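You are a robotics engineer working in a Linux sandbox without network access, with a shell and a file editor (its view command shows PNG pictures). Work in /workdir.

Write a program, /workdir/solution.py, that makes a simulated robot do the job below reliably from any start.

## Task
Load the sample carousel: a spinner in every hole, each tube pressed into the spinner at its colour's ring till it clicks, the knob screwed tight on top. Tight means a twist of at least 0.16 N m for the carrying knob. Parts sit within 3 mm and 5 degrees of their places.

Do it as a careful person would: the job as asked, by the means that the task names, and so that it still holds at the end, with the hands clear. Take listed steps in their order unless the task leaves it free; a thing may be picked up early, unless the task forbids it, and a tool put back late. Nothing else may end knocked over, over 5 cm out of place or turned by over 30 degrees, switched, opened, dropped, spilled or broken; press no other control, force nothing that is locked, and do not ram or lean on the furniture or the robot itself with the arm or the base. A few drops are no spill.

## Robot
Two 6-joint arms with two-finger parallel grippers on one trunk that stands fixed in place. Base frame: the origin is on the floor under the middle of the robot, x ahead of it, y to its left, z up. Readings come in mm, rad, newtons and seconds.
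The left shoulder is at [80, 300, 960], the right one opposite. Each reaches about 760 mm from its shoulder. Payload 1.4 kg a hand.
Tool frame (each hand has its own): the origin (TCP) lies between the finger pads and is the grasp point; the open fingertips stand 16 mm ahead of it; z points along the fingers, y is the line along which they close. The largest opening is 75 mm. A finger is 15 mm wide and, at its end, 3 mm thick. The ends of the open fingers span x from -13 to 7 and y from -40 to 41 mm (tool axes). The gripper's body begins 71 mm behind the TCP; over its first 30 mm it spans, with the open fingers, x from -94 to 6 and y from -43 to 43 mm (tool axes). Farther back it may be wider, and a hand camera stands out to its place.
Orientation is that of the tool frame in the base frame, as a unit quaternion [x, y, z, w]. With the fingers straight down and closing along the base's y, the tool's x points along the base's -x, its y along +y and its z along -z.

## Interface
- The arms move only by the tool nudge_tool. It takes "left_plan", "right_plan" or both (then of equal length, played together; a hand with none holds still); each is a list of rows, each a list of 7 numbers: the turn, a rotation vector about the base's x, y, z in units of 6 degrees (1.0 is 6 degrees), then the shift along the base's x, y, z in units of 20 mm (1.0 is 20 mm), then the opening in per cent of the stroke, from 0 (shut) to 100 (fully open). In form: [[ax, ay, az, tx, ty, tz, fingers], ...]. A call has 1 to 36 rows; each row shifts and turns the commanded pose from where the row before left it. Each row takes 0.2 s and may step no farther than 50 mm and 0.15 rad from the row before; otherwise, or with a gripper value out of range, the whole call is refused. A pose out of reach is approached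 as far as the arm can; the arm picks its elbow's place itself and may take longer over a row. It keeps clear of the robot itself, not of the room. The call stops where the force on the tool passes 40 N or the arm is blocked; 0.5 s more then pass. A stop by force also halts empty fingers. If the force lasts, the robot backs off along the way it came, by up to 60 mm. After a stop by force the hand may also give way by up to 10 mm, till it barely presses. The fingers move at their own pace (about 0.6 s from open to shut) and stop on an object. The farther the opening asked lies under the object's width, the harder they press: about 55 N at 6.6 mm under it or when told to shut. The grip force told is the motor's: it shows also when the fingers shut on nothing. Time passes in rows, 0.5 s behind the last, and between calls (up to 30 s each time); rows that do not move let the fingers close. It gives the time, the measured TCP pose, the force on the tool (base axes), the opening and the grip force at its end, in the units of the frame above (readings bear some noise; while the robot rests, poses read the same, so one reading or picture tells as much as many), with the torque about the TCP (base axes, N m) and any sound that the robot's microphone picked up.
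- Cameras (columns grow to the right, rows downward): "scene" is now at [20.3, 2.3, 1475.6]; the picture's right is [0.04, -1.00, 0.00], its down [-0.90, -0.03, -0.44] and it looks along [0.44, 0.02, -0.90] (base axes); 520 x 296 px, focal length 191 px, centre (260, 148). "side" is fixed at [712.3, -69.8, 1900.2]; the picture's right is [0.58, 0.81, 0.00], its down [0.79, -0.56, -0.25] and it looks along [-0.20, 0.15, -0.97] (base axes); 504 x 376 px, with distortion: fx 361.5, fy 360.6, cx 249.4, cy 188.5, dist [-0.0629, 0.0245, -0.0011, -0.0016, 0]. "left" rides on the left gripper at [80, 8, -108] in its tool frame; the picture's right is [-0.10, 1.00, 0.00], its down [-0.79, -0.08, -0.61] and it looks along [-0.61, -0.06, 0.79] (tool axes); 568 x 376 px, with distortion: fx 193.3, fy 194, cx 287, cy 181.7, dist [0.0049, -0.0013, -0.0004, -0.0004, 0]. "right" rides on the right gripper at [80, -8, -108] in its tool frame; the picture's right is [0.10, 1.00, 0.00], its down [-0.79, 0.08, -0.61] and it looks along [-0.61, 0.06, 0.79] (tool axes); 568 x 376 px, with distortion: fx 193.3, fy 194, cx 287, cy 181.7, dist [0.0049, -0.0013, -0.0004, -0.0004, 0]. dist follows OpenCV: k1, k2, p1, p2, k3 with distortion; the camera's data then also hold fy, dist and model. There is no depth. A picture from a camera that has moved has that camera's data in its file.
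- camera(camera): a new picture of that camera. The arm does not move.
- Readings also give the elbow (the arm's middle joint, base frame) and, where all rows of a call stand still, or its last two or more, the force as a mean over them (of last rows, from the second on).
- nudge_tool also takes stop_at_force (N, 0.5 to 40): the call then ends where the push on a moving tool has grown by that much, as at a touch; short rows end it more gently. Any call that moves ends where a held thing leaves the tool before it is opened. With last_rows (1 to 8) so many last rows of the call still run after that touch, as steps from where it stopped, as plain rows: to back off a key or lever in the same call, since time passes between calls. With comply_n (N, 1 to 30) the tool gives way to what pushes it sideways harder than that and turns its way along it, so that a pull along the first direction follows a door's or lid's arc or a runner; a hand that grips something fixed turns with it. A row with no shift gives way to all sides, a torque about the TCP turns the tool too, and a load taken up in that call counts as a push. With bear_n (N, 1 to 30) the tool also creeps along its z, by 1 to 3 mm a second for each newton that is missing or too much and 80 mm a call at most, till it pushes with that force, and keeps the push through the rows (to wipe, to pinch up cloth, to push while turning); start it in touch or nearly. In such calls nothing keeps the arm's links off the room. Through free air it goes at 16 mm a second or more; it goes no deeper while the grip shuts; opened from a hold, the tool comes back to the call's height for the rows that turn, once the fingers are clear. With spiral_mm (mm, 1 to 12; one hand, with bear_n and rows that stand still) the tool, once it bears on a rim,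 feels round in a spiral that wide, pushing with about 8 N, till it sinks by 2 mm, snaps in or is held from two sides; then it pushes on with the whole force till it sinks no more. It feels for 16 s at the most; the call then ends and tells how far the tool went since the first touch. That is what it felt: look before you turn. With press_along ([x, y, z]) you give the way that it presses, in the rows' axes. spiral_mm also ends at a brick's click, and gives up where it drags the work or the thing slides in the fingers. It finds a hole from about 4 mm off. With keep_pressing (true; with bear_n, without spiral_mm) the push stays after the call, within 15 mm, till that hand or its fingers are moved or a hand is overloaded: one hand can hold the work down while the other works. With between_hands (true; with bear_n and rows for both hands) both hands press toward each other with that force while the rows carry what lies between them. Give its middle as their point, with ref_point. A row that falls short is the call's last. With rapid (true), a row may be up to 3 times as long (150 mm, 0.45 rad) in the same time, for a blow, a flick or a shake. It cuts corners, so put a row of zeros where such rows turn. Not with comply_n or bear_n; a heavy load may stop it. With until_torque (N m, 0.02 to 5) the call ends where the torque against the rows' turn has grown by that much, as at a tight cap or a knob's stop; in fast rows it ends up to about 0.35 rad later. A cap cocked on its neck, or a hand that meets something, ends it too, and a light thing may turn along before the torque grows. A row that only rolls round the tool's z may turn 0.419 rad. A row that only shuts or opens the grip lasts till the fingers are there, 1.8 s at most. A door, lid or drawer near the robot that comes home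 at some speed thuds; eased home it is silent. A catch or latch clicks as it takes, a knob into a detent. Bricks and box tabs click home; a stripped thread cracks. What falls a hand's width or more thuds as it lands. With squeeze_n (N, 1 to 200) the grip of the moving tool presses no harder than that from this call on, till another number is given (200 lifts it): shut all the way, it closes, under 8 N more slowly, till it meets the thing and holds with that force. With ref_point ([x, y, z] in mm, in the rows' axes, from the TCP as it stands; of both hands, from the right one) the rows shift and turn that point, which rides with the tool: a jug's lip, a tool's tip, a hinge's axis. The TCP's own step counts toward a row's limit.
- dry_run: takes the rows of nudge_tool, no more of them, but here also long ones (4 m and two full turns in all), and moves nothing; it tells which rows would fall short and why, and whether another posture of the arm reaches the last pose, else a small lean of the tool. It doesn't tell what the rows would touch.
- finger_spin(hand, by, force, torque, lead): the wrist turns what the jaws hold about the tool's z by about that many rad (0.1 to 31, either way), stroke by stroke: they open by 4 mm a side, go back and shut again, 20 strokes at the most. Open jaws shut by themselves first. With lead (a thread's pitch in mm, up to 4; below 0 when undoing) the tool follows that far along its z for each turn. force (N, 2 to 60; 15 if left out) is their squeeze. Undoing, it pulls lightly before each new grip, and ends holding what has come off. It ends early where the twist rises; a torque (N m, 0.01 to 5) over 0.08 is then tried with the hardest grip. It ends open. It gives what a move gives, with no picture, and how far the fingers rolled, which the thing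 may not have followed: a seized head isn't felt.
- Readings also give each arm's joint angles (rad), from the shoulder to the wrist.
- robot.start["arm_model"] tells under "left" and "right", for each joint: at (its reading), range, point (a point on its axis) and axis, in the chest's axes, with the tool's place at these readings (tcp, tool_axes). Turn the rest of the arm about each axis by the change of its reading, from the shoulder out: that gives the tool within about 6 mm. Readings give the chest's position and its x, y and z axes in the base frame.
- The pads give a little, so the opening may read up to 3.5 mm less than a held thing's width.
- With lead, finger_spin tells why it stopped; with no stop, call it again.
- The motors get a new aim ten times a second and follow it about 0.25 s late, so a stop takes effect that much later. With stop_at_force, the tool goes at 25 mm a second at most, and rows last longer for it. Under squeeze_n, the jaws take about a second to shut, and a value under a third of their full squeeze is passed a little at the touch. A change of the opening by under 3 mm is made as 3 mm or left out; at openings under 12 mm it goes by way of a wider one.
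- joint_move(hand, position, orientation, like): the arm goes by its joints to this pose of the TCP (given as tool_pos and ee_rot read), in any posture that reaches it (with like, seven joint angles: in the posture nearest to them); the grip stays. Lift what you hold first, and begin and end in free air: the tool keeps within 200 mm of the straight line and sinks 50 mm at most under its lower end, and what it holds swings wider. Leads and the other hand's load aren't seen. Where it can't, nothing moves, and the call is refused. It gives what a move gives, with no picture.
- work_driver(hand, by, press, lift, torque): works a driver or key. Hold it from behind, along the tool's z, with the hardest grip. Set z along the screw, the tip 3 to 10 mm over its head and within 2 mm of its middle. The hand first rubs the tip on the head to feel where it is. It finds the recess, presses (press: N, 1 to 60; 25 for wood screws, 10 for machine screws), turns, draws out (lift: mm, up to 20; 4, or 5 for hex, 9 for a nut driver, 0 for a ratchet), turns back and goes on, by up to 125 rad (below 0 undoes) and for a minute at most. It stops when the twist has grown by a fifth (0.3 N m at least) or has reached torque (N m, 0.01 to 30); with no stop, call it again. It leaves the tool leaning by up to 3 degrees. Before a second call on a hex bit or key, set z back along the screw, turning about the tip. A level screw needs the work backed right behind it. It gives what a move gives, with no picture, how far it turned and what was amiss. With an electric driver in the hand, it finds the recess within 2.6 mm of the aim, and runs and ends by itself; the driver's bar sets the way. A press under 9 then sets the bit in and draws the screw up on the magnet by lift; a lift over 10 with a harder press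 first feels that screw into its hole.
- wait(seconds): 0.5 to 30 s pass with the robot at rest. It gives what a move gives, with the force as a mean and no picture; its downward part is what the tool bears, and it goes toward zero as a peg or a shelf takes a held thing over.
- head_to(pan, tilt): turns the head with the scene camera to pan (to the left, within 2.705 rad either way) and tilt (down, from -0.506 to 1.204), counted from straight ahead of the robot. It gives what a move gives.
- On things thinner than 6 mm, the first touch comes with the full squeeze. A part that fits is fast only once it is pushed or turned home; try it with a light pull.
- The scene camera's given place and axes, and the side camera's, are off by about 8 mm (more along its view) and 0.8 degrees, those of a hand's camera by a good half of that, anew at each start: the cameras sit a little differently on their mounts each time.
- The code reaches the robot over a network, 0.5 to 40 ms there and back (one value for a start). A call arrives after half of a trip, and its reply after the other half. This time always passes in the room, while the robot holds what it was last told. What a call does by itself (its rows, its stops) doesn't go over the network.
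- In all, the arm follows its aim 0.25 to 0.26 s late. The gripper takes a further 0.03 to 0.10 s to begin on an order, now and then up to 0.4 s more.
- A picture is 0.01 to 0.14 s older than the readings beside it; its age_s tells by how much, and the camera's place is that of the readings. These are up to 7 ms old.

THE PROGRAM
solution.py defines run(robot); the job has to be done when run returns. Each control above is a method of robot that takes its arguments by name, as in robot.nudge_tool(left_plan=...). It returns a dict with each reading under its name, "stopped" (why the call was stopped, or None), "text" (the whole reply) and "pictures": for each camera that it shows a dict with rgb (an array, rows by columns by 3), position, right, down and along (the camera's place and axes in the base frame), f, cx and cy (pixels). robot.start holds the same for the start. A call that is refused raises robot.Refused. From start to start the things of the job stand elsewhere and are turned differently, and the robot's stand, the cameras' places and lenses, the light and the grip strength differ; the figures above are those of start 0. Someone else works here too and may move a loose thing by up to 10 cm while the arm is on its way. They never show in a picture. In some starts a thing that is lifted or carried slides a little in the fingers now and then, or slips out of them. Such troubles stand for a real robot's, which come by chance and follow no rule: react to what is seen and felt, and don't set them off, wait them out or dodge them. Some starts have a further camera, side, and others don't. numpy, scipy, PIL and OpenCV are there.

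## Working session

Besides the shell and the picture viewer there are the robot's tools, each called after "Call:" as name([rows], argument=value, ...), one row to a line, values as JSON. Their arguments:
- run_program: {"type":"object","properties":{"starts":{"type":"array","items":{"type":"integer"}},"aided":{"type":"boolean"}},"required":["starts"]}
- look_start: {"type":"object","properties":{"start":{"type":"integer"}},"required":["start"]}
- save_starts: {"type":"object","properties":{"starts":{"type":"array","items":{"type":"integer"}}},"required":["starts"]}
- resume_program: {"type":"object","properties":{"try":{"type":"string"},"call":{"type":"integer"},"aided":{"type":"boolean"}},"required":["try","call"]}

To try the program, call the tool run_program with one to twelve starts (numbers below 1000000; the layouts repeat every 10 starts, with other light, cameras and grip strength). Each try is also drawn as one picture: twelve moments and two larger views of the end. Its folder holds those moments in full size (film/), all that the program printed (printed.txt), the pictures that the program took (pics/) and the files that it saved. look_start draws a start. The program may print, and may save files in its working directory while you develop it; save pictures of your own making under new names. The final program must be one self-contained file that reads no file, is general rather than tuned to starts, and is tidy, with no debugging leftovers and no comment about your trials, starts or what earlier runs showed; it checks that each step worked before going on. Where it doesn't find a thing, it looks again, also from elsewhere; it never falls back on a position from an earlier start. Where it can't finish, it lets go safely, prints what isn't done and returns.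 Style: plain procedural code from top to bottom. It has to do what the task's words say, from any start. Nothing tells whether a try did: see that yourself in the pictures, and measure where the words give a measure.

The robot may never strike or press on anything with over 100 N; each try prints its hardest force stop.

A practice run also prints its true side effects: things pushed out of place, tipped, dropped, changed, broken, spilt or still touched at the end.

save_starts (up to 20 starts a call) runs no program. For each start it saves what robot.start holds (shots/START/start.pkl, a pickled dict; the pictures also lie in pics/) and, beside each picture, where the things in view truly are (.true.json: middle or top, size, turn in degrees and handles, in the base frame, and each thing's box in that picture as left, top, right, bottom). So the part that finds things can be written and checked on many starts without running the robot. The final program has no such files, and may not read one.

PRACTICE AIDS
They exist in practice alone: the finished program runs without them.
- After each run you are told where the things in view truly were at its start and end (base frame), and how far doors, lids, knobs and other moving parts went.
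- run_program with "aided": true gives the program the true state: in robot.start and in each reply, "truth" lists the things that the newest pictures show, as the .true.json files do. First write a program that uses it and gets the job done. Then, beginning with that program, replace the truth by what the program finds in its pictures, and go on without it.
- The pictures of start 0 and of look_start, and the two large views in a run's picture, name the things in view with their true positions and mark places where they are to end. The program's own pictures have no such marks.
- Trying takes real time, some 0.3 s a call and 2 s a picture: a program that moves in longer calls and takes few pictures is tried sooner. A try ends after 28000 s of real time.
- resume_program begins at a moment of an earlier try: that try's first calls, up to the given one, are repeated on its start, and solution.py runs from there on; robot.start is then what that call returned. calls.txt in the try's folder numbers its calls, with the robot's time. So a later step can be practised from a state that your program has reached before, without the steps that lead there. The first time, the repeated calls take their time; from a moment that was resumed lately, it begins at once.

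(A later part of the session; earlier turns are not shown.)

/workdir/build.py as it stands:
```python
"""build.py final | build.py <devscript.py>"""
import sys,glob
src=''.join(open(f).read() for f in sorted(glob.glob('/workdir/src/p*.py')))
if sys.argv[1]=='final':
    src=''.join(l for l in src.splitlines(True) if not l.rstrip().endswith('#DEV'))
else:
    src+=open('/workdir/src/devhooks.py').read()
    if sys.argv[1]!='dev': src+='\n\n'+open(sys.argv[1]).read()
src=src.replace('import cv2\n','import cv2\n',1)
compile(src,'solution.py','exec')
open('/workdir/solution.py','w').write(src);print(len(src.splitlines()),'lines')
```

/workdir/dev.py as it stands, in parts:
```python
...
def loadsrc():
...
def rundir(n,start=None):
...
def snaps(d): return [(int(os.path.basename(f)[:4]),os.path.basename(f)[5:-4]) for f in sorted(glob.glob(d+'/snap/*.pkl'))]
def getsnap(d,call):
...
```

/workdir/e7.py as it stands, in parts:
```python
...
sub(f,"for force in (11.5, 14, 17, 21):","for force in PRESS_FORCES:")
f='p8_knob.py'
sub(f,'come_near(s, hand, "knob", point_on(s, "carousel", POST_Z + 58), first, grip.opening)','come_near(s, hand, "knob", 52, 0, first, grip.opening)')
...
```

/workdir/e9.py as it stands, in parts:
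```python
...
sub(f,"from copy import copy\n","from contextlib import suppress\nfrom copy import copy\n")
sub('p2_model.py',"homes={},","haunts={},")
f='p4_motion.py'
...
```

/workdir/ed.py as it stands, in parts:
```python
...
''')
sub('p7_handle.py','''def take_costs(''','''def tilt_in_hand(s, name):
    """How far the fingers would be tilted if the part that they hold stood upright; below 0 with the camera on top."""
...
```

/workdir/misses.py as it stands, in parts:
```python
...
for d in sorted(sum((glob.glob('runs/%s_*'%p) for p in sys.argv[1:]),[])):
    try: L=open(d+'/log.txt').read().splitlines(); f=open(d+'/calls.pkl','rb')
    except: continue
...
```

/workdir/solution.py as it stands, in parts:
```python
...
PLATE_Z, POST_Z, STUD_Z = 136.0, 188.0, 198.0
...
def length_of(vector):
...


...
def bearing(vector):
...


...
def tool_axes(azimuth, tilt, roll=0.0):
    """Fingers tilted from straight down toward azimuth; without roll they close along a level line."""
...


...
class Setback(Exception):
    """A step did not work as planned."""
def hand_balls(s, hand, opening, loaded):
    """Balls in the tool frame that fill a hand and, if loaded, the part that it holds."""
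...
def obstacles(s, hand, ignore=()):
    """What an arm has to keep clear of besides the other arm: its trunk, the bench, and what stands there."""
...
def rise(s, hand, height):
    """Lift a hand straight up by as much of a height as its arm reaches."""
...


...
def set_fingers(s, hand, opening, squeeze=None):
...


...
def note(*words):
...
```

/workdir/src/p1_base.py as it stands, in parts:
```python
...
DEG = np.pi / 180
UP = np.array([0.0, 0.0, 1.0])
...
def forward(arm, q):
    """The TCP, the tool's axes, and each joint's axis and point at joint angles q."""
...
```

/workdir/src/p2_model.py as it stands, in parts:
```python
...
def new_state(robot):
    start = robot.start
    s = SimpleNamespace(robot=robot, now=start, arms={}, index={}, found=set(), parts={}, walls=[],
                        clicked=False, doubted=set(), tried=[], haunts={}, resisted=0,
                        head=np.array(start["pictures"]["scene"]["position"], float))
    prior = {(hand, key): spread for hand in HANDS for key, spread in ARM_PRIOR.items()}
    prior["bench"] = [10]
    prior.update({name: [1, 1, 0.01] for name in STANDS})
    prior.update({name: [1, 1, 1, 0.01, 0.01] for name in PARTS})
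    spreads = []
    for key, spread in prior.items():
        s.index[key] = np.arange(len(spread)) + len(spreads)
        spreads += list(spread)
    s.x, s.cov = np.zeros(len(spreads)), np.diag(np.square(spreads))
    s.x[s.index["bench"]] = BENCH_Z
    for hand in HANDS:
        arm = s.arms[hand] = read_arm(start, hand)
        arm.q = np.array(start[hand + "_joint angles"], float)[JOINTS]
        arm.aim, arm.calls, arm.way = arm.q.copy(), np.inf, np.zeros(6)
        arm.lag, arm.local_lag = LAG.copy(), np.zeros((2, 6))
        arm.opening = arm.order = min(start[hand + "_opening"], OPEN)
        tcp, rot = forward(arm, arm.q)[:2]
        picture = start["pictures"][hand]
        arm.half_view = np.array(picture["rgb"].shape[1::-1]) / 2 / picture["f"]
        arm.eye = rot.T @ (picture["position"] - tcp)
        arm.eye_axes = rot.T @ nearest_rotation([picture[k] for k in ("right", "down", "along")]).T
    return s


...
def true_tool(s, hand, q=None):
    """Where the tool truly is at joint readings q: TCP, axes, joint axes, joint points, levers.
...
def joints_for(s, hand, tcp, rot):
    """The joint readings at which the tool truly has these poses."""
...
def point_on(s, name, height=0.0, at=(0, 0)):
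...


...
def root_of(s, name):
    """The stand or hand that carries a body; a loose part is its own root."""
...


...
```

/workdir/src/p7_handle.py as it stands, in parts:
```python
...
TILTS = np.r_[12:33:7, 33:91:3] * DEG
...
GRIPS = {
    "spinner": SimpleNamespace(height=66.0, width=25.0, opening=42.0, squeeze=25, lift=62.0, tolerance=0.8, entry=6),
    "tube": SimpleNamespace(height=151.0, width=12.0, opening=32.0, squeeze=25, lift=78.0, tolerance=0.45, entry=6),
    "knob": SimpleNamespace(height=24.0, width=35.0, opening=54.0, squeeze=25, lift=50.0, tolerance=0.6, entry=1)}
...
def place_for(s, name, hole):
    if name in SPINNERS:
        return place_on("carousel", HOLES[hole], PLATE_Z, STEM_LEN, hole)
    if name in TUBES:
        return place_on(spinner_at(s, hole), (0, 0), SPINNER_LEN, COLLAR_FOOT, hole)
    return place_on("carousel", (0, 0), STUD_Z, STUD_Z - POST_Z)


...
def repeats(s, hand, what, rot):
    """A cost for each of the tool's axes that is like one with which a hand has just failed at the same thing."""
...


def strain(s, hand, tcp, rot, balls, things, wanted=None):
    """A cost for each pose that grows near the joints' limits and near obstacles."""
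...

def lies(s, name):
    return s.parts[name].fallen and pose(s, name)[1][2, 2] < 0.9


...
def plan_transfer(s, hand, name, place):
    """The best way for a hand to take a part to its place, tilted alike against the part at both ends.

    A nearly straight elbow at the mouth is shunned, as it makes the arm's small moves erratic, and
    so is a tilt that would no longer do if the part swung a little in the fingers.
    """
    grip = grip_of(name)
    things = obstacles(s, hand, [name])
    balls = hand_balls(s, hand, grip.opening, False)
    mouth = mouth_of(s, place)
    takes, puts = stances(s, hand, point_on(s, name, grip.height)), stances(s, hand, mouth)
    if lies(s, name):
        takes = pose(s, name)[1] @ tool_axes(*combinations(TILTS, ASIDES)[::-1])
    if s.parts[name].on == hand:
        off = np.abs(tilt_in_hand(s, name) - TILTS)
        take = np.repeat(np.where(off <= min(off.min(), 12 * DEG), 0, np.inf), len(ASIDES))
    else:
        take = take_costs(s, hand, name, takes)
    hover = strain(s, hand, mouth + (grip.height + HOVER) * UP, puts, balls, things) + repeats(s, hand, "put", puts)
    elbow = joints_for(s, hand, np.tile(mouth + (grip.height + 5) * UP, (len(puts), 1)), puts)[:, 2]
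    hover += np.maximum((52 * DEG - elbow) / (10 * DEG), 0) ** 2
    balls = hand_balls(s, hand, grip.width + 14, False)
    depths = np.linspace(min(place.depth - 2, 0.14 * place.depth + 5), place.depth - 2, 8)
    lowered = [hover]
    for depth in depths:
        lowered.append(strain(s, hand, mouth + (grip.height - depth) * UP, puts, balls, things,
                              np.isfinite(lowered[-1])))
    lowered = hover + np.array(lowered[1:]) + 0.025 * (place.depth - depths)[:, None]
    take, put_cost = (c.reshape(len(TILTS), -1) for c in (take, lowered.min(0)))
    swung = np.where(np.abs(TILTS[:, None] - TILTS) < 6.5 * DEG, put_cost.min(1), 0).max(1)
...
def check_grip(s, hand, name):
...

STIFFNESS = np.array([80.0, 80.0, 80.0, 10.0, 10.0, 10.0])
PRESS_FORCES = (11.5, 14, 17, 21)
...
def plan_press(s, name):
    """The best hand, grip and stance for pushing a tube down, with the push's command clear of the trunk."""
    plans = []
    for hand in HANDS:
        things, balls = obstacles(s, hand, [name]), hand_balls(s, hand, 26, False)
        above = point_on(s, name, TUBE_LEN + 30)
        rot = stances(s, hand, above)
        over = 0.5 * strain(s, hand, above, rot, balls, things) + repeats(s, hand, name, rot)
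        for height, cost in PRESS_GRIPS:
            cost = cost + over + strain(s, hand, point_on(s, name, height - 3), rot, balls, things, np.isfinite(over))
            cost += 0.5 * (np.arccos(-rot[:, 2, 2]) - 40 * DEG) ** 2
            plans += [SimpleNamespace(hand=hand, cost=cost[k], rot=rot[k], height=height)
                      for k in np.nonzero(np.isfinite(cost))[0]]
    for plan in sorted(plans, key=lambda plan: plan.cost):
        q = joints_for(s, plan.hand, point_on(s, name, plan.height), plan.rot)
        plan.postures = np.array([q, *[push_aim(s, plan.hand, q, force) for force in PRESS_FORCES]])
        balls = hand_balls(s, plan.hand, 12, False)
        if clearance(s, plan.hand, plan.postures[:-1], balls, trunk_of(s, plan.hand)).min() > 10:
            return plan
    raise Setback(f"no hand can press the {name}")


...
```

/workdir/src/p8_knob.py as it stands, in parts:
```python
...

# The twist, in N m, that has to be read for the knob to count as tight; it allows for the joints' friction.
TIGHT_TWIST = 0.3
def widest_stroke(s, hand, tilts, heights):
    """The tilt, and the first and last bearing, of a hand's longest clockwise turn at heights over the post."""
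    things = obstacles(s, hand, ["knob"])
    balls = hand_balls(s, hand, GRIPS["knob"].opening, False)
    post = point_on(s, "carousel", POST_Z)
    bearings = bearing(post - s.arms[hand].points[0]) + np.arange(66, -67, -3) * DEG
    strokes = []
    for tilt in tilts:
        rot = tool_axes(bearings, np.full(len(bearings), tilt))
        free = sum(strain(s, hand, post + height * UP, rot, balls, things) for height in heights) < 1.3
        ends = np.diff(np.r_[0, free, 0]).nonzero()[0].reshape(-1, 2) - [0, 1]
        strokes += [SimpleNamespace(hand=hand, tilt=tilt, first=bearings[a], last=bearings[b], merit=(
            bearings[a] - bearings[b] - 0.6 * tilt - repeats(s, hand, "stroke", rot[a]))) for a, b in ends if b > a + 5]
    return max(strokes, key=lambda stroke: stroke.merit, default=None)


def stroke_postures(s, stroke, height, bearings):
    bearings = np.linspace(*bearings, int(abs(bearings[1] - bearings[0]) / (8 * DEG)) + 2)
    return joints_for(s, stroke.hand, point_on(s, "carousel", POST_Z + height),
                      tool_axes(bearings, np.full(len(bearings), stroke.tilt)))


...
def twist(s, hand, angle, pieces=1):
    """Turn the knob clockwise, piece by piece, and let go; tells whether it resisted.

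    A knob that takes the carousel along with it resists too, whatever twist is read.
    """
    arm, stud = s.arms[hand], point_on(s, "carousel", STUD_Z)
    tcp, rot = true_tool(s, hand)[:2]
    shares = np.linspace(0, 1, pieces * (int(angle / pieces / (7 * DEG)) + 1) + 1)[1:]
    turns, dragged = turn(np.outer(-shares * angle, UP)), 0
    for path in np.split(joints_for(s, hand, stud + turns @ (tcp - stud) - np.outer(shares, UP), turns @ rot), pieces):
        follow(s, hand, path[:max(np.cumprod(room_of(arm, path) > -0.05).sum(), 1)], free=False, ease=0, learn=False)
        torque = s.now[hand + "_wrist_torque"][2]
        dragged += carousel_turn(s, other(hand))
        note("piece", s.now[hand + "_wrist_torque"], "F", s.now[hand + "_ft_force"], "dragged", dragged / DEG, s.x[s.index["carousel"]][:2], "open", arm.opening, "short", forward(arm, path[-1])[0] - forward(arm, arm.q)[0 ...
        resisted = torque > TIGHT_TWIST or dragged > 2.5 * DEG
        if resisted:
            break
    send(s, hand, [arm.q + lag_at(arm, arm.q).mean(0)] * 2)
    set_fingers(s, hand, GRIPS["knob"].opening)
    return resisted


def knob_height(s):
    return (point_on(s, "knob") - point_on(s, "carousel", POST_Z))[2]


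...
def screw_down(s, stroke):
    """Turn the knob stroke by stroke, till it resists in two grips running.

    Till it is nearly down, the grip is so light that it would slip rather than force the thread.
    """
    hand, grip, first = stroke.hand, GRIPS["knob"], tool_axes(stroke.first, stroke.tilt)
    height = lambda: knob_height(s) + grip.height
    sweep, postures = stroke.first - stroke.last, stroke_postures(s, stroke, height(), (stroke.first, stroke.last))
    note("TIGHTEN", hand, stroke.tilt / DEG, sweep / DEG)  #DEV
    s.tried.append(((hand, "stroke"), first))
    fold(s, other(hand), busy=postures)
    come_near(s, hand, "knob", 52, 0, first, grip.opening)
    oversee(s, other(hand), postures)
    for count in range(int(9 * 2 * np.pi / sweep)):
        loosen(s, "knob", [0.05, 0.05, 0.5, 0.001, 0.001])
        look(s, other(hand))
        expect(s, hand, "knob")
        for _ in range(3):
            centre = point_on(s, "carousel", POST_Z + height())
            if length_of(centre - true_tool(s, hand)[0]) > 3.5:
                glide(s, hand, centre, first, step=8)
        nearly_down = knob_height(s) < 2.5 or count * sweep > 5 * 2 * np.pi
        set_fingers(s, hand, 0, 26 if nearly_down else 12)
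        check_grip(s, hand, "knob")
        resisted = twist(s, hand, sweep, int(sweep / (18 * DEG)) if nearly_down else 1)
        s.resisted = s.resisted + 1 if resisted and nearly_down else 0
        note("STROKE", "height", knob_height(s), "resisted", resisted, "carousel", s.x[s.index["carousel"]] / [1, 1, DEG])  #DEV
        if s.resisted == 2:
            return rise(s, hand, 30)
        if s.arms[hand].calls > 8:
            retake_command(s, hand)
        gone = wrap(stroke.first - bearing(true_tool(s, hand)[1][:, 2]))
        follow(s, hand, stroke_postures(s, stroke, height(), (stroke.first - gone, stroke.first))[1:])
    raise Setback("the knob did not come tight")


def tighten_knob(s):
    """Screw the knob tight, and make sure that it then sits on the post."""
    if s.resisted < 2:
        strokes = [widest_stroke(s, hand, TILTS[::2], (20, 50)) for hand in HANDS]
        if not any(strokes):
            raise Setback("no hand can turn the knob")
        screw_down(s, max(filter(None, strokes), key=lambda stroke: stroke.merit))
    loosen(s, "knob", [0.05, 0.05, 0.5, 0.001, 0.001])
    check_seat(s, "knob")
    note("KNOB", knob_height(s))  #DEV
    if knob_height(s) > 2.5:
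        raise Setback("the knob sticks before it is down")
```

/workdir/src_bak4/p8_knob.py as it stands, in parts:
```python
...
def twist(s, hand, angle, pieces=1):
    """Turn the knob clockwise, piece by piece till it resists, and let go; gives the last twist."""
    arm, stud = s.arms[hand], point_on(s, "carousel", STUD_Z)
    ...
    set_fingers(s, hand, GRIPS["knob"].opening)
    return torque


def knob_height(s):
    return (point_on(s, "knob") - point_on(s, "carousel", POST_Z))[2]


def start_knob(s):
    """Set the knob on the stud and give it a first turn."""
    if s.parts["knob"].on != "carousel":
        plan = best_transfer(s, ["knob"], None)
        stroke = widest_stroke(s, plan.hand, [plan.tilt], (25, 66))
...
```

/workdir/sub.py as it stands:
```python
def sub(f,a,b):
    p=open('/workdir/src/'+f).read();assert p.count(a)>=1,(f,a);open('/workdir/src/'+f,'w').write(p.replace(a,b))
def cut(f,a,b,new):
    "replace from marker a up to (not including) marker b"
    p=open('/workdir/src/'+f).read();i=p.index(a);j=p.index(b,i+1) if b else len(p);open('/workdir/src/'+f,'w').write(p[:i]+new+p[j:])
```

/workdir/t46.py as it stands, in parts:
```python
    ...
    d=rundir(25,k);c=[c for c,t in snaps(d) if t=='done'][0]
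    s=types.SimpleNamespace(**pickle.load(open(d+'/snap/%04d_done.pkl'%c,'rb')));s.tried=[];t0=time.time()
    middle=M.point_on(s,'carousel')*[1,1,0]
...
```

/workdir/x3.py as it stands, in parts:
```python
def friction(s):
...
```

```bash
cd /workdir && sed -n 1,40p dev.py | cut -c1-200; ls runs/030_start97/snap | grep done | tr '\n' ' '
```

```text
import sys,types,pickle,time,copy
from tools import *
np.set_printoptions(precision=2,suppress=True,linewidth=200)
def loadsrc():
    m=types.ModuleType('sol');src=''.join(open(f).read() for f in sorted(glob.glob('/workdir/src/p*.py')))+open('/workdir/src/devhooks.py').read()
    exec(compile(src,'sol','exec'),m.__dict__);return m
def overlay(rgb,shown,k=3,box=None,gam=.7,text=''):
    im=up((255*(rgb/255.)**gam).astype('u1'),k).copy()
    if shown is not None:
        e,rest,ok=shown
        for u,o in zip(e.pixels,ok):
            cv2.circle(im,tuple(np.round((u*k+(k-1)/2)*16).astype(int)),12,(0,255,0) if o else (255,0,255),-1,cv2.LINE_AA,4)
    im=im[::-1,::-1]
    if box is not None: im=im[max(0,box[1])*k:box[3]*k,max(0,box[0])*k:box[2]*k]
    im=np.ascontiguousarray(im);cv2.putText(im,text,(5,20),0,0.6,(255,255,0),2)
    return im
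def wire(M,s,hand,pic,names,k=8,centre=None,half=(40,40),gam=.6,text=''):
    """zoomed crop with the model's edges as dots"""
    known={};lens=M.hand_lens(s,hand,pic,known)
    e=M.joined(M.outline(s,M.draw_scene(s,known),lens,names,known,spacing=1.2),M.finger_outline(s,hand,lens,known) if hand in names else None)
    u=M.project(lens,np.array(centre)[None])[0].round().astype(int)
    x0,y0=max(u[0]-half[0],0),max(u[1]-half[1],0)
    im=up((255*(pic['rgb']/255.)**gam).astype('u1'),k,(x0,y0,u[0]+half[0],u[1]+half[1])).copy()
    if e is not None:
        for p in M.project(lens,e.points): cv2.circle(im,tuple(np.round(((p-[x0,y0])*k+(k-1)/2)*16).astype(int)),16,(255,0,0),-1,cv2.LINE_AA,4)
    im=np.ascontiguousarray(im[::-1,::-1]);cv2.putText(im,text,(5,20),0,0.6,(255,255,0),2)
    return im

def rundir(n,start=None):
    return sorted(glob.glob('/workdir/runs/%03d_start%s'%(n,'*' if start is None else start)))[0]
def getpic(d,call,cam):
    S=[c for c,t in snaps(d) if t==cam];F=sorted((f for f in glob.glob(d+'/pics/*_%s.json'%cam) if not os.path.basename(f).startswith('000')),key=lambda f:int(os.path.basename(f).split('_')[0]))
    f=F[S.index(call)-len(S)]
    j=json.load(open(f));j['rgb']=rd(f[:-4]+'png');return j
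def snaps(d): return [(int(os.path.basename(f)[:4]),os.path.basename(f)[5:-4]) for f in sorted(glob.glob(d+'/snap/*.pkl'))]
def getsnap(d,call):
    f=sorted(glob.glob(d+'/snap/%04d_*.pkl'%call),key=lambda f:os.path.basename(f)[5:-4] not in('left','right','scene'))[0];s=types.SimpleNamespace(**pickle.load(open(f,'rb')));s.robot=None
    cam=os.path.basename(f)[5:-4]
    return s,cam,(getpic(d,call,cam) if cam in('left','right','scene') else None)
def getcalls(d):
0066_done.pkl 0101_done.pkl 0140_done.pkl 0170_done.pkl 0205_done.pkl 0236_done.pkl 0272_done.pkl 0312_done.pkl 0357_done.pkl 0373_done.pkl 0419_done.pkl 0430_done.pkl 0477_done.pkl 0486_done.pkl 0525_done.pkl 0537_done.pkl 0577_done.pkl 0586_done.pkl 0650_done.pkl 0661_done.pkl 0709_done.pkl 0720_done.pkl 0761_done.pkl 0775_done.pkl 0808_done.pkl 1065_done.pkl 
```

```bash
cd /workdir && cat > /tmp/e.py <<'EOF'
from sub import *
sub('p7_handle.py','''def lies(s, name):''','''def unsteadiness(s, hand, tcp, rot):
    """A cost for each pose that grows as the elbow straightens, which makes the arm's small moves erratic."""
    elbow = joints_for(s, hand, np.broadcast_to(tcp, (len(rot), 3)), rot)[:, 2]
    return np.maximum((52 * DEG - elbow) / (10 * DEG), 0) ** 2


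def lies(s, name):''')
sub('p7_handle.py','''    A nearly straight elbow at the mouth is shunned, as it makes the arm's small moves erratic, and
    so is a tilt that would no longer do if the part swung a little in the fingers.
''','''    A tilt that would no longer do if the part swung a little in the fingers is shunned.
''')
sub('p7_handle.py','''    elbow = joints_for(s, hand, np.tile(mouth + (grip.height + 5) * UP, (len(puts), 1)), puts)[:, 2]
    hover += np.maximum((52 * DEG - elbow) / (10 * DEG), 0) ** 2
''','''    hover += unsteadiness(s, hand, mouth + (grip.height + 5) * UP, puts)
''')
sub('p7_handle.py','''        over = 0.5 * strain(s, hand, above, rot, balls, things) + repeats(s, hand, name, rot)
''','''        over = 0.5 * (strain(s, hand, above, rot, balls, things) + W[0] * unsteadiness(s, hand, above, rot))
        over += repeats(s, hand, name, rot)
''')
sub('p8_knob.py','''        free = sum(strain(s, hand, post + height * UP, rot, balls, things) for height in heights) < 1.3
''','''        free = (sum(strain(s, hand, post + height * UP, rot, balls, things) for height in heights)
                + W[1] * unsteadiness(s, hand, post + heights[0] * UP, rot)) < 1.3
''')
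sub('p7_handle.py','''STIFFNESS = ''','''W = [0, 0]
STIFFNESS = ''')
EOF
PYTHONPATH=. python /tmp/e.py && cat > t30.py <<'EOF'
from dev import *
M=loadsrc();D=M.DEG
for d in sorted(glob.glob('runs/030_*'))+['runs/028_start86','runs/028_start91']:
    if not os.path.exists(d+'/log.txt'): continue
    done=[c for c,t in snaps(d) if t=='done']
    load=lambda c: types.SimpleNamespace(**pickle.load(open(d+'/snap/%04d_done.pkl'%c,'rb')))
    out=d[-2:]+' '
    s=load(done[-2]);s.tried=[]
    for w in (0,1,3):
        M.W[1]=w
        st=max(filter(None,[M.widest_stroke(s,h,M.TILTS[::2],(20,50)) for h in M.HANDS]),key=lambda x:x.merit,default=None)
        if st is None: out+='| none';continue
        q=M.stroke_postures(s,st,26,(st.first,st.last))/D
        out+='| %s t%.0f sw%.0f el %.0f/%.0f/%.0f '%(st.hand[0],st.tilt/D,(st.first-st.last)/D,q[0,2],q[:,2].min(),q[-1,2])
    print(out);out='     press '
    for c in done[8:14:2]:
        s=load(c);s.tried=[]
        prev=load(done[done.index(c)-1])
        name=[t for t in M.TUBES if M.root_of(s,t)=='carousel' and M.root_of(prev,t)!='carousel'][0]
        for w in (0,2):
            M.W[0]=w;p=M.plan_press(s,name)
            out+='%s h%.0f t%.0f el%.0f c%.1f %s'%(p.hand[0],p.height,np.arccos(-p.rot[2,2])/D,M.joints_for(s,p.hand,M.point_on(s,name,211),p.rot)[2]/D,p.cost,'-> ' if not w else '| ')
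    print(out)
EOF
python t30.py
```

```text
82 | l t78 sw126 el 41/41/42 | l t78 sw120 el 53/53/53 | l t78 sw120 el 53/53/53 
     press r h177 t66 el37 c0.9 -> r h177 t78 el51 c1.1 | l h177 t57 el48 c0.7 -> l h177 t60 el56 c0.8 | r h177 t54 el47 c0.7 -> r h177 t57 el55 c0.7 | 
83 | l t66 sw132 el 44/43/43 | l t72 sw132 el 53/52/52 | l t72 sw132 el 53/52/52 
     press l h177 t45 el44 c0.7 -> l h177 t48 el53 c0.7 | l h177 t51 el51 c0.7 -> l h177 t51 el51 c0.7 | l h177 t39 el54 c0.7 -> l h177 t39 el54 c0.7 | 
85 | l t78 sw120 el 44/43/43 | l t78 sw114 el 53/52/52 | l t78 sw114 el 53/52/52 
     press r h177 t60 el43 c0.8 -> r h177 t63 el52 c0.8 | l h177 t60 el49 c0.8 -> l h177 t63 el55 c0.8 | r h177 t48 el44 c0.7 -> r h177 t51 el53 c0.7 | 
87 | l t78 sw126 el 47/47/49 | l t78 sw126 el 47/47/49 | l t78 sw126 el 47/47/49 
     press l h177 t54 el45 c0.7 -> l h177 t57 el53 c0.7 | r h177 t66 el42 c0.8 -> r h177 t72 el51 c1.0 | l h177 t45 el53 c0.7 -> l h177 t45 el53 c0.7 | 
88 | l t66 sw126 el 43/42/42 | l t72 sw126 el 54/53/53 | l t72 sw126 el 54/53/53 
     press l h177 t48 el44 c0.7 -> l h177 t51 el53 c0.7 | l h177 t54 el47 c0.7 -> r h177 t66 el52 c0.8 | l h177 t39 el49 c0.7 -> l h177 t42 el57 c0.7 | 
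89 | l t54 sw132 el 112/111/111 | l t54 sw132 el 112/111/111 | l t54 sw132 el 112/111/111 
     press l h177 t39 el113 c0.7 -> l h177 t39 el113 c0.7 | l h177 t39 el110 c0.7 -> l h177 t39 el110 c0.7 | l h177 t39 el122 c0.7 -> l h177 t39 el122 c0.7 | 
90 | r t78 sw132 el 50/50/50 | r t72 sw126 el 49/49/49 | r t72 sw126 el 49/49/49 
     press r h177 t51 el47 c0.7 -> r h177 t54 el56 c0.7 | r h177 t54 el42 c0.7 -> l h177 t69 el52 c0.9 | r h177 t42 el53 c0.7 -> r h177 t42 el53 c0.7 | 
92 | l t78 sw126 el 42/42/42 | l t78 sw120 el 53/53/53 | l t78 sw120 el 53/53/53 
     press r h177 t66 el37 c0.9 -> r h177 t78 el51 c1.1 | l h177 t57 el48 c0.7 -> l h177 t60 el56 c0.8 | r h177 t54 el46 c0.7 -> r h177 t57 el55 c0.7 | 
93 | l t66 sw132 el 45/43/43 | l t72 sw132 el 54/52/52 | l t72 sw132 el 54/52/52 
     press l h177 t48 el53 c0.7 -> l h177 t48 el53 c0.7 | l h177 t51 el51 c0.7 -> l h177 t51 el51 c0.7 | l h177 t39 el55 c0.7 -> l h177 t39 el55 c0.7 | 
94 | l t78 sw126 el 46/43/43 | l t78 sw123 el 46/46/54 | l t78 sw120 el 56/54/54 
     press l h177 t57 el46 c0.7 -> l h177 t60 el54 c0.8 | r h177 t63 el45 c0.8 -> r h177 t66 el51 c0.8 | l h177 t48 el51 c0.7 -> l h177 t48 el51 c0.7 | 
97 | l t78 sw126 el 47/47/49 | l t78 sw126 el 47/47/49 | l t78 sw126 el 47/47/49 
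     press r h177 t66 el42 c0.8 -> r h177 t72 el51 c1.0 | l h177 t54 el46 c0.7 -> l h177 t57 el54 c0.7 | r h177 t54 el50 c0.7 -> r h177 t57 el58 c0.7 | 
86 | r t78 sw114 el 38/38/40 | l t78 sw108 el 49/47/47 | l t78 sw108 el 49/47/47 
     press r h177 t66 el43 c0.8 -> r h177 t75 el51 c1.0 | l h177 t63 el42 c0.8 -> l h177 t72 el54 c0.9 | r h177 t54 el51 c0.7 -> r h177 t54 el51 c0.7 | 
91 | l t78 sw120 el 41/41/42 | l t78 sw114 el 51/51/51 | l t78 sw114 el 51/51/51 
     press l h177 t60 el43 c0.8 -> l h177 t63 el51 c0.8 | r h177 t81 el43 c1.1 -> r h177 t84 el48 c1.4 | l h177 t48 el43 c0.7 -> l h177 t51 el52 c0.7 | 
```

```bash
cd /workdir && cat t17.py | head -30; python t17.py 30,93,830 30,93,834 30,82,959 30,85,344; python - <<'EOF'
from dev import *
d=rundir(30,93)
for c in (830,832,833,834):
    s,cam,p=getsnap(d,c);print(c,cam,np.degrees(s.arms['left'].q),s.x[s.index['carousel']],p.get('age_s'),np.array(p['position']))
EOF
```

```text
from dev import *
M=loadsrc()
def view(run,start,call,k=2):
    s,cam,pic=getsnap(rundir(run,start),call)
    r=M.fit_picture(s,cam,pic,sorted(M.bodies(s)))
    return overlay(pic['rgb'],s.shown,k=k,text='%d/%d call %d'%(run,start,call))
if __name__=='__main__':
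    a=[tuple(map(int,x.split(','))) for x in sys.argv[1:]]
    ims=[view(*x) for x in a]
    if len(ims)%2: ims.append(ims[0]*0)
    save('t17.png',np.vstack([np.hstack(ims[i:i+2]) for i in range(0,len(ims),2)]))
830 left [ 36.33  57.98  31.51  68.01 151.09  65.78] [569.82  69.84   2.64] 0.134 [471.9  -2.9 955.9]
832 right [ 36.33  57.93  31.68  68.01 151.09  65.72] [569.46  70.4    2.64] 0.131 [ 314.1 -228.3 1093.8]
833 right [ 36.33  57.93  31.68  68.01 151.09  65.72] [569.53  70.31   2.64] 0.131 [ 314.1 -228.5 1093.8]
834 left [ 36.33  57.93  31.68  68.01 151.09  65.72] [569.56  70.28   2.64] 0.11 [471.6  -2.7 955.4]
```

View /workdir/v/t17.png

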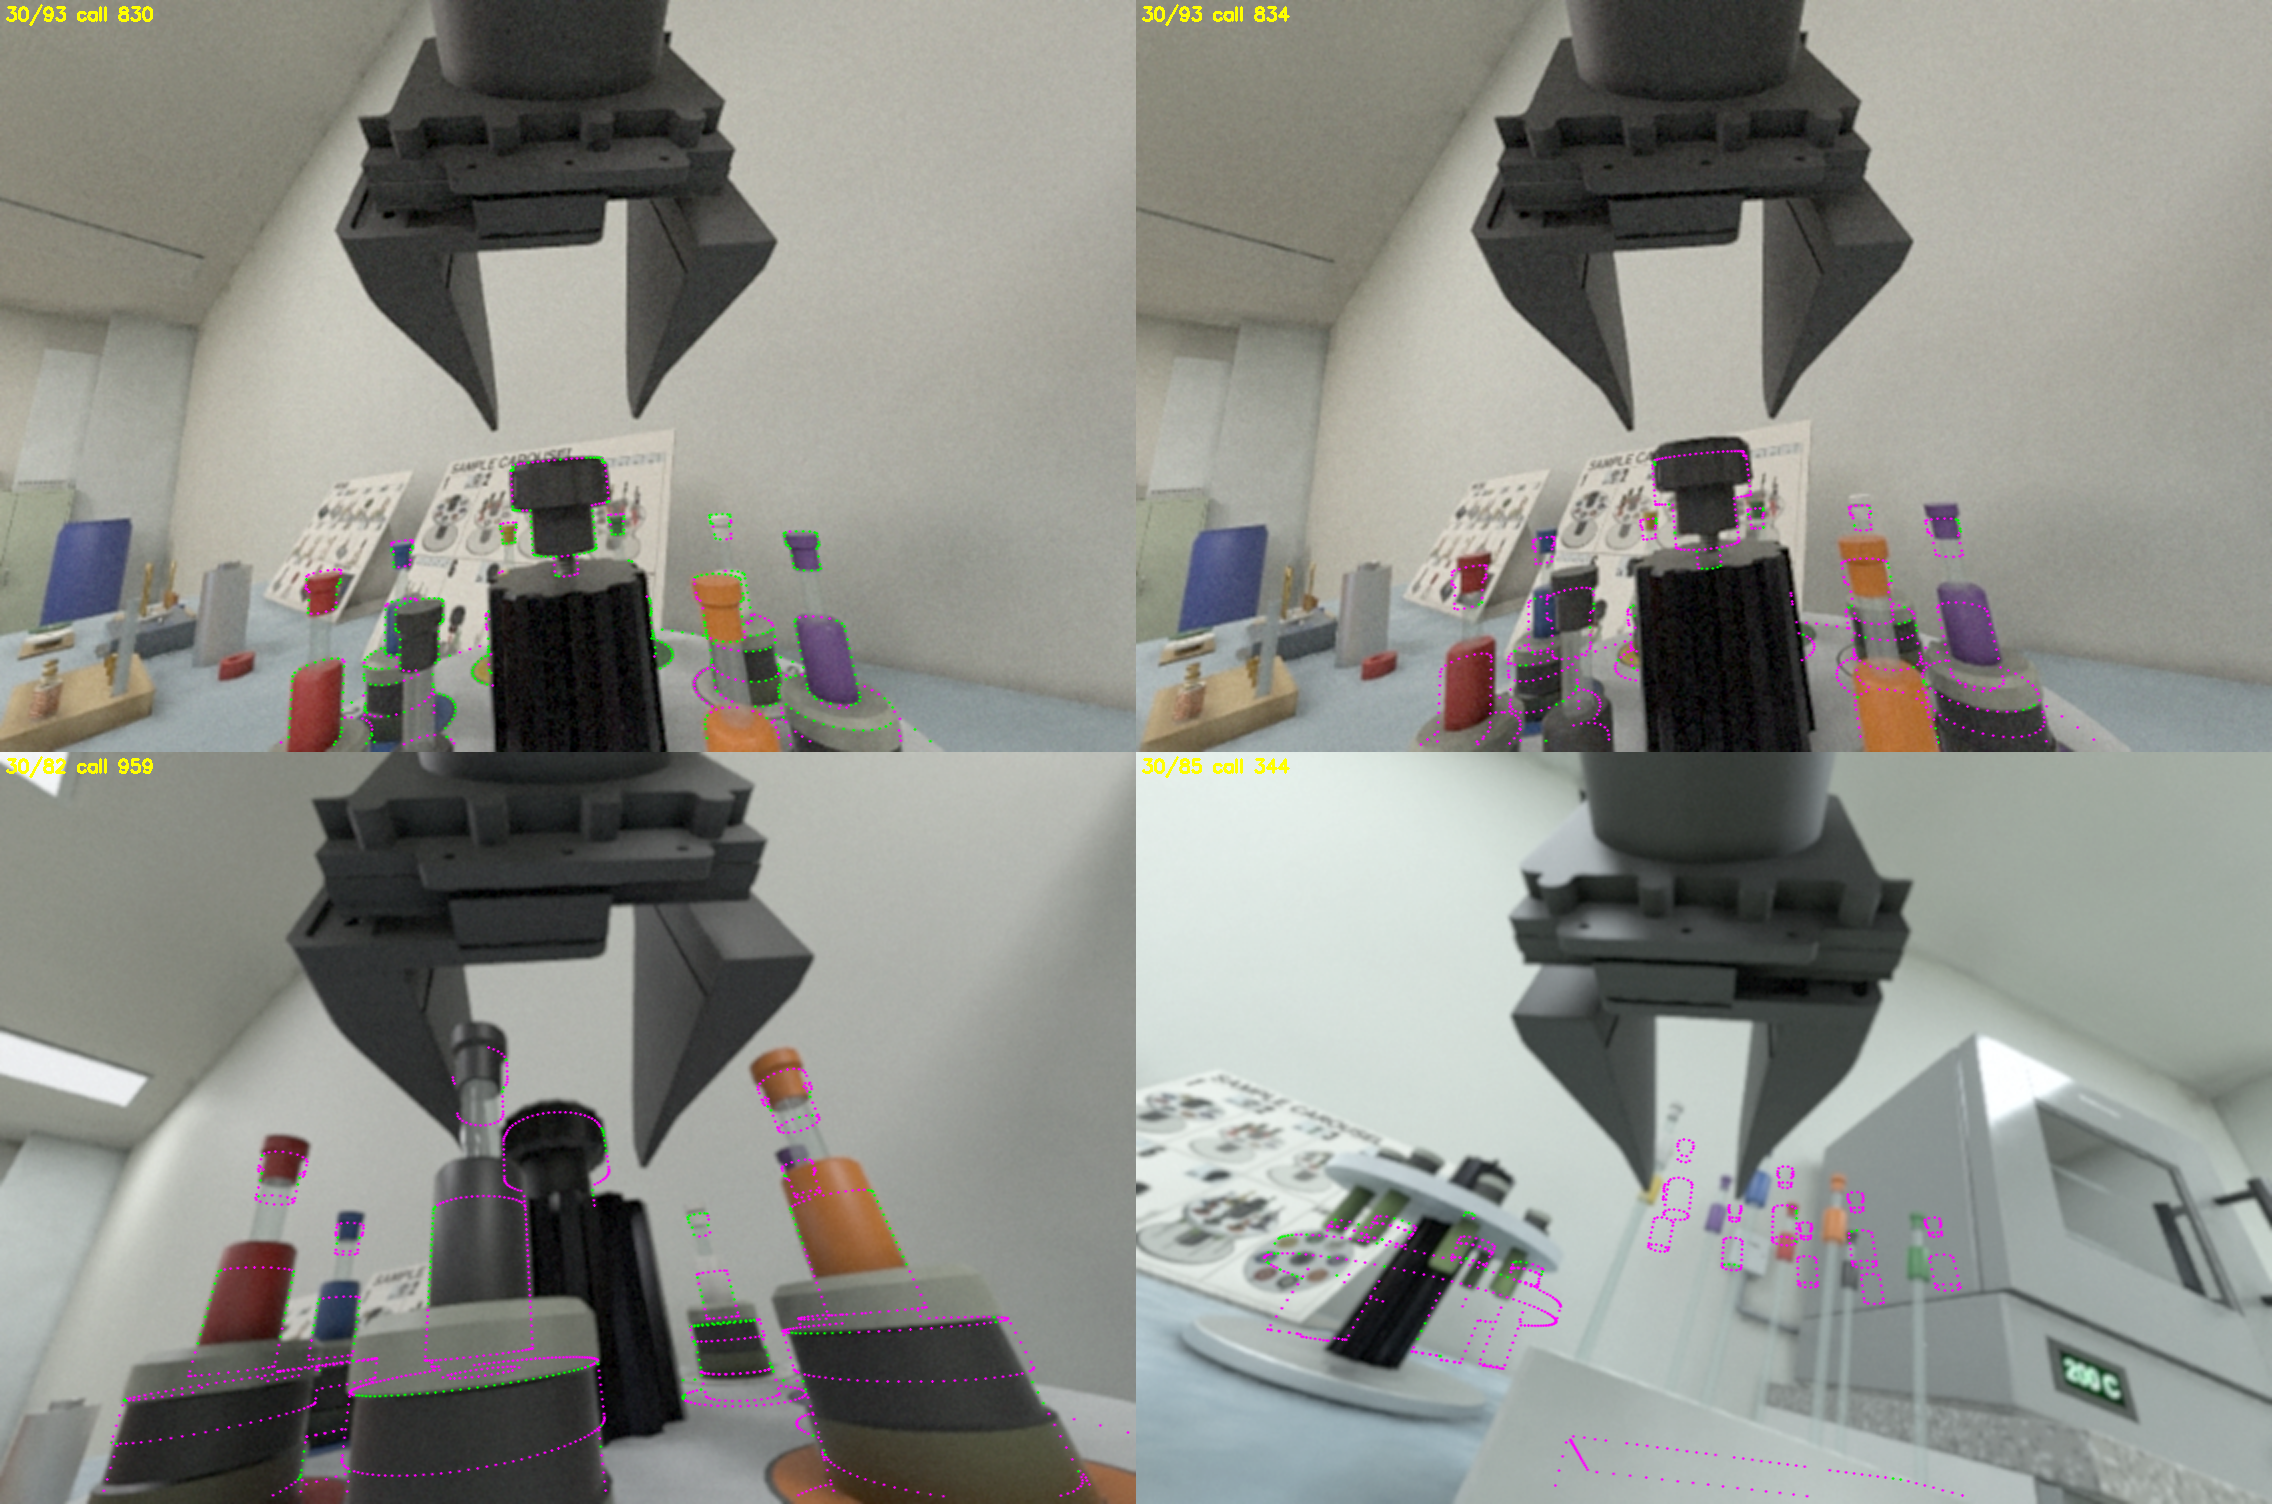

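```bash
cd /workdir && python - <<'EOF'
from dev import *
def calls(d):
    f=open(d+'/calls.pkl','rb');C={}
    while True:
        try: n,name,kw,o=pickle.load(f)
        except Exception: return C
        C[n]=(name,kw,o)
for st,h,rng in ((85,'right',range(342,347)),(93,'left',range(828,836)),(82,'left',range(955,961))):
    C=calls(rundir(30,st));print(st)
    for n in rng:
        name,kw,o=C[n]
        print(n,name,[k for k in kw if 'plan' in k] or kw.get('camera') or kw.get('hand'),o.get('clock'),o.get(h+'_tool_pos'),np.degrees(o.get(h+'_joint angles',[0])).round(1),o.get(h+'_ft_force'))
print([ (k,v) for k,v in C[958][2].items()])
EOF
python - <<'EOF'
import sys;sys.path.insert(0,'/workdir')
from dev import *
for st,c in ((85,344),(93,830),(93,834),(82,959)):
    s,cam,p=getsnap(rundir(30,st),c);M=loadsrc();a=s.arms[cam];tcp,rot=M.forward(a,a.q)[:2]
    print(st,c,p['age_s'],np.array(p['position'])-(tcp+rot@a.eye))
EOF
```

```text
85
342 nudge_tool ['right_plan'] 693.4 [481.6, 12.9, 1065.8] [ 40.8  10.2   0.  101.1  -1.5 103.5   0.5] [0.4, 0.6, 1.5]
343 nudge_tool ['right_plan'] 697.8 [320.7, -103.5, 898.9] [ 67.2  16.7   0.  151.1 -47.5 175.8  32.4] [-0.6, 0.7, -1.3]
344 camera right None None [0.] None
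345 nudge_tool ['right_plan'] 700.6 [320.1, -107.0, 930.3] [ 67.    7.5   0.  149.4 -35.  175.6  31.7] [0.0, -0.1, -0.5]
346 nudge_tool ['right_plan'] 703.2 [318.4, -110.3, 968.7] [ 67.1  -1.4   0.  146.9 -25.  176.1  30.7] [-0.6, -1.1, -0.1]
93
828 nudge_tool ['left_plan'] 1685.2 [577.8, 78.2, 1007.3] [ 27.7  44.3   0.   43.9  53.3 110.5  19.9] [3.4, -0.7, 0.4]
829 nudge_tool ['left_plan'] 1690.3 [573.2, 79.4, 980.6] [ 36.3  58.    0.   31.5  68.  151.1  65.8] [1.4, -3.0, 0.3]
830 camera left None None [0.] None
831 nudge_tool ['right_plan'] 1694.9 [572.9, 80.0, 979.8] [ 36.3  57.9   0.   31.7  68.  151.1  65.7] [1.9, -2.2, 0.9]
832 camera right None None [0.] None
833 camera right None None [0.] None
834 camera left None None [0.] None
835 camera left None None [0.] None
82
955 joint_move left 1957.6 [609.4, 27.4, 961.3] [ 12.   61.3   0.   43.4  26.5  15.6 -43.5] [-3.7, -0.4, -1.1]
956 nudge_tool ['left_plan'] 1962.0 [603.9, 20.2, 966.7] [ 29.3  33.8   0.  101.  -35.2  98.    1. ] [-2.9, 2.5, 1.2]
957 nudge_tool ['left_plan'] 1966.1 [608.6, 18.7, 960.1] [ 41.   61.9   0.   40.9  29.3 161.3  42.3] [1.5, -1.4, 0.3]
958 camera right None None [0.] None
959 camera left None None [0.] None
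960 nudge_tool ['left_plan'] 1969.3 [608.0, 19.7, 1000.3] [ 41.   63.7   0.   28.2  40.2 161.3  42.5] [0.1, 0.4, -0.5]
[('stopped', None), ('text', 'taken'), ('taken', '')]
85 344 0.047 [ 0.83 -0.69  0.14]
93 830 0.134 [-0.7  -0.79 -0.94]
93 834 0.11 [-0.58 -0.94 -1.14]
82 959 0.095 [-0.62 -0.68 -1.64]
```

```bash
cd /workdir && cat > /tmp/e.py <<'EOF'
from sub import *
sub('p7_handle.py','''        over = 0.5 * (strain(s, hand, above, rot, balls, things) + W[0] * unsteadiness(s, hand, above, rot))
''','''        over = 0.5 * strain(s, hand, above, rot, balls, things) + unsteadiness(s, hand, above, rot)
''')
sub('p7_handle.py','W = [0, 0]\n','')
cut('p8_knob.py','# The twist, in N m','def stroke_postures','''# The twists, in N m, that have to be read for the knob to count as resisting, and as firm at once;
# they allow for the joints' friction.
TIGHT_TWIST, FIRM_TWIST = 0.3, 0.4


def widest_stroke(s, hand, tilts, heights):
    """The tilt, and the first and last bearing, of a hand's longest steady clockwise turn at heights over the post."""
    things = obstacles(s, hand, ["knob"])
    balls = hand_balls(s, hand, GRIPS["knob"].opening, False)
    post = point_on(s, "carousel", POST_Z)
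    bearings = bearing(post - s.arms[hand].points[0]) + np.arange(66, -67, -3) * DEG
    strokes = []
    for tilt in tilts:
        rot = tool_axes(bearings, np.full(len(bearings), tilt))
        free = sum(strain(s, hand, post + height * UP, rot, balls, things) for height in heights) < 1.3
        unsteady = unsteadiness(s, hand, post + heights[0] * UP, rot)
        for usable in (free, free & (unsteady < 0.1)):
            for a, b in np.diff(np.r_[0, usable, 0]).nonzero()[0].reshape(-1, 2) - [0, 1]:
                if b > a + 5:
                    cost = 0.6 * tilt + 0.5 * unsteady[a:b + 1].max() + repeats(s, hand, "stroke", rot[a])
                    strokes.append(SimpleNamespace(hand=hand, tilt=tilt, first=bearings[a], last=bearings[b],
                                                   merit=bearings[a] - bearings[b] - cost))
    return max(strokes, key=lambda stroke: stroke.merit, default=None)


''')
sub('p8_knob.py','''    """Turn the knob clockwise, piece by piece, and let go; tells whether it resisted.

    A knob that takes the carousel along with it resists too, whatever twist is read.
    """''','''    """Turn the knob clockwise, piece by piece, till it resists, and let go; tells the last twist.

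    A knob that takes the carousel along with it is as firm as it can be turned, whatever twist is read.
    """''')
sub('p8_knob.py','''        resisted = torque > TIGHT_TWIST or dragged > 2.5 * DEG
        if resisted:
            break
''','''        if dragged > 2.5 * DEG:
            torque = max(torque, FIRM_TWIST)
        if torque > TIGHT_TWIST:
            break
''')
sub('p8_knob.py','''    return resisted


def knob_height(s):
    return (point_on(s, "knob") - point_on(s, "carousel", POST_Z))[2]
''','''    return torque


def knob_height(s):
    return (point_on(s, "knob") - point_on(s, "carousel", POST_Z))[2]


def tight(s):
    """Whether the knob has resisted in three grips running, or in two if one of them found it firm."""
    return len(s.twists) >= (2 if max(s.twists, default=0) >= FIRM_TWIST else 3)
''')
sub('p8_knob.py','''    """Turn the knob stroke by stroke, till it resists in two grips running.

    Till it is nearly down, the grip is so light that it would slip rather than force the thread.
    """''','''    """Turn the knob stroke by stroke, till it is tight.

    Till it is nearly down, the grip is so light that it would slip rather than force the thread. It
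    is hardest after a twist that was not firm, as the fingers may have slipped.
    """''')
cut('p8_knob.py','''        nearly_down = knob_height''','''        if s.arms[hand].calls > 8''','''        if length_of(centre - true_tool(s, hand)[0]) > 8:
            raise Setback("the fingers did not get round the knob")
        nearly_down = knob_height(s) < 2.5 or count * sweep > 5 * 2 * np.pi
        squeeze = 40 if 0 < max(s.twists, default=0) < FIRM_TWIST else 26
        set_fingers(s, hand, 0, squeeze if nearly_down else 12)
        check_grip(s, hand, "knob")
        torque = twist(s, hand, sweep, int(sweep / (18 * DEG)) if nearly_down else 1)
        s.twists = [*s.twists, torque] if torque > TIGHT_TWIST and nearly_down else []
        note("STROKE", "height", knob_height(s), "resisted", torque > TIGHT_TWIST, s.twists, "carousel", s.x[s.index["carousel"]] / [1, 1, DEG])  #DEV
        if tight(s):
            return rise(s, hand, 30)
''')
sub('p8_knob.py','    if s.resisted < 2:\n','    if not tight(s):\n')
sub('p2_model.py','resisted=0,','twists=[],')
EOF
PYTHONPATH=. python /tmp/e.py && grep -n "resisted" src/*.py x*.py mock*.py | cut -c1-140; sed -i 's/for w in (0,1,3):/for w in (0,):/; s/        M.W\[1\]=w//; s/for w in (0,2):/for w in (0,):/; s/M.W\[0\]=w;//' t30.py && python t30.py | grep -v press; python build.py final; python unused.py; awk 'length>120' solution.py | wc -l
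```

```text
src/p8_knob.py:72:    """Whether the knob has resisted in three grips running, or in two if one of them found it firm."""
src/p8_knob.py:132:        note("STROKE", "height", knob_height(s), "resisted", torque > TIGHT_TWIST, s.twists, "carousel", s.x[s.index["car
82 | l t78 sw120 el 53/53/53 
83 | l t72 sw132 el 53/52/52 
85 | l t78 sw114 el 53/52/52 
87 | l t78 sw126 el 47/47/49 
88 | l t72 sw126 el 54/53/53 
89 | l t54 sw132 el 112/111/111 
90 | r t78 sw132 el 50/50/50 
92 | l t78 sw120 el 53/53/53 
93 | l t72 sw132 el 54/52/52 
94 | l t78 sw120 el 56/54/54 
97 | l t78 sw126 el 47/47/49 
86 | r t78 sw105 el 54/49/49 
91 | l t78 sw114 el 51/51/51 
2448 lines
unused attrs []
0
```

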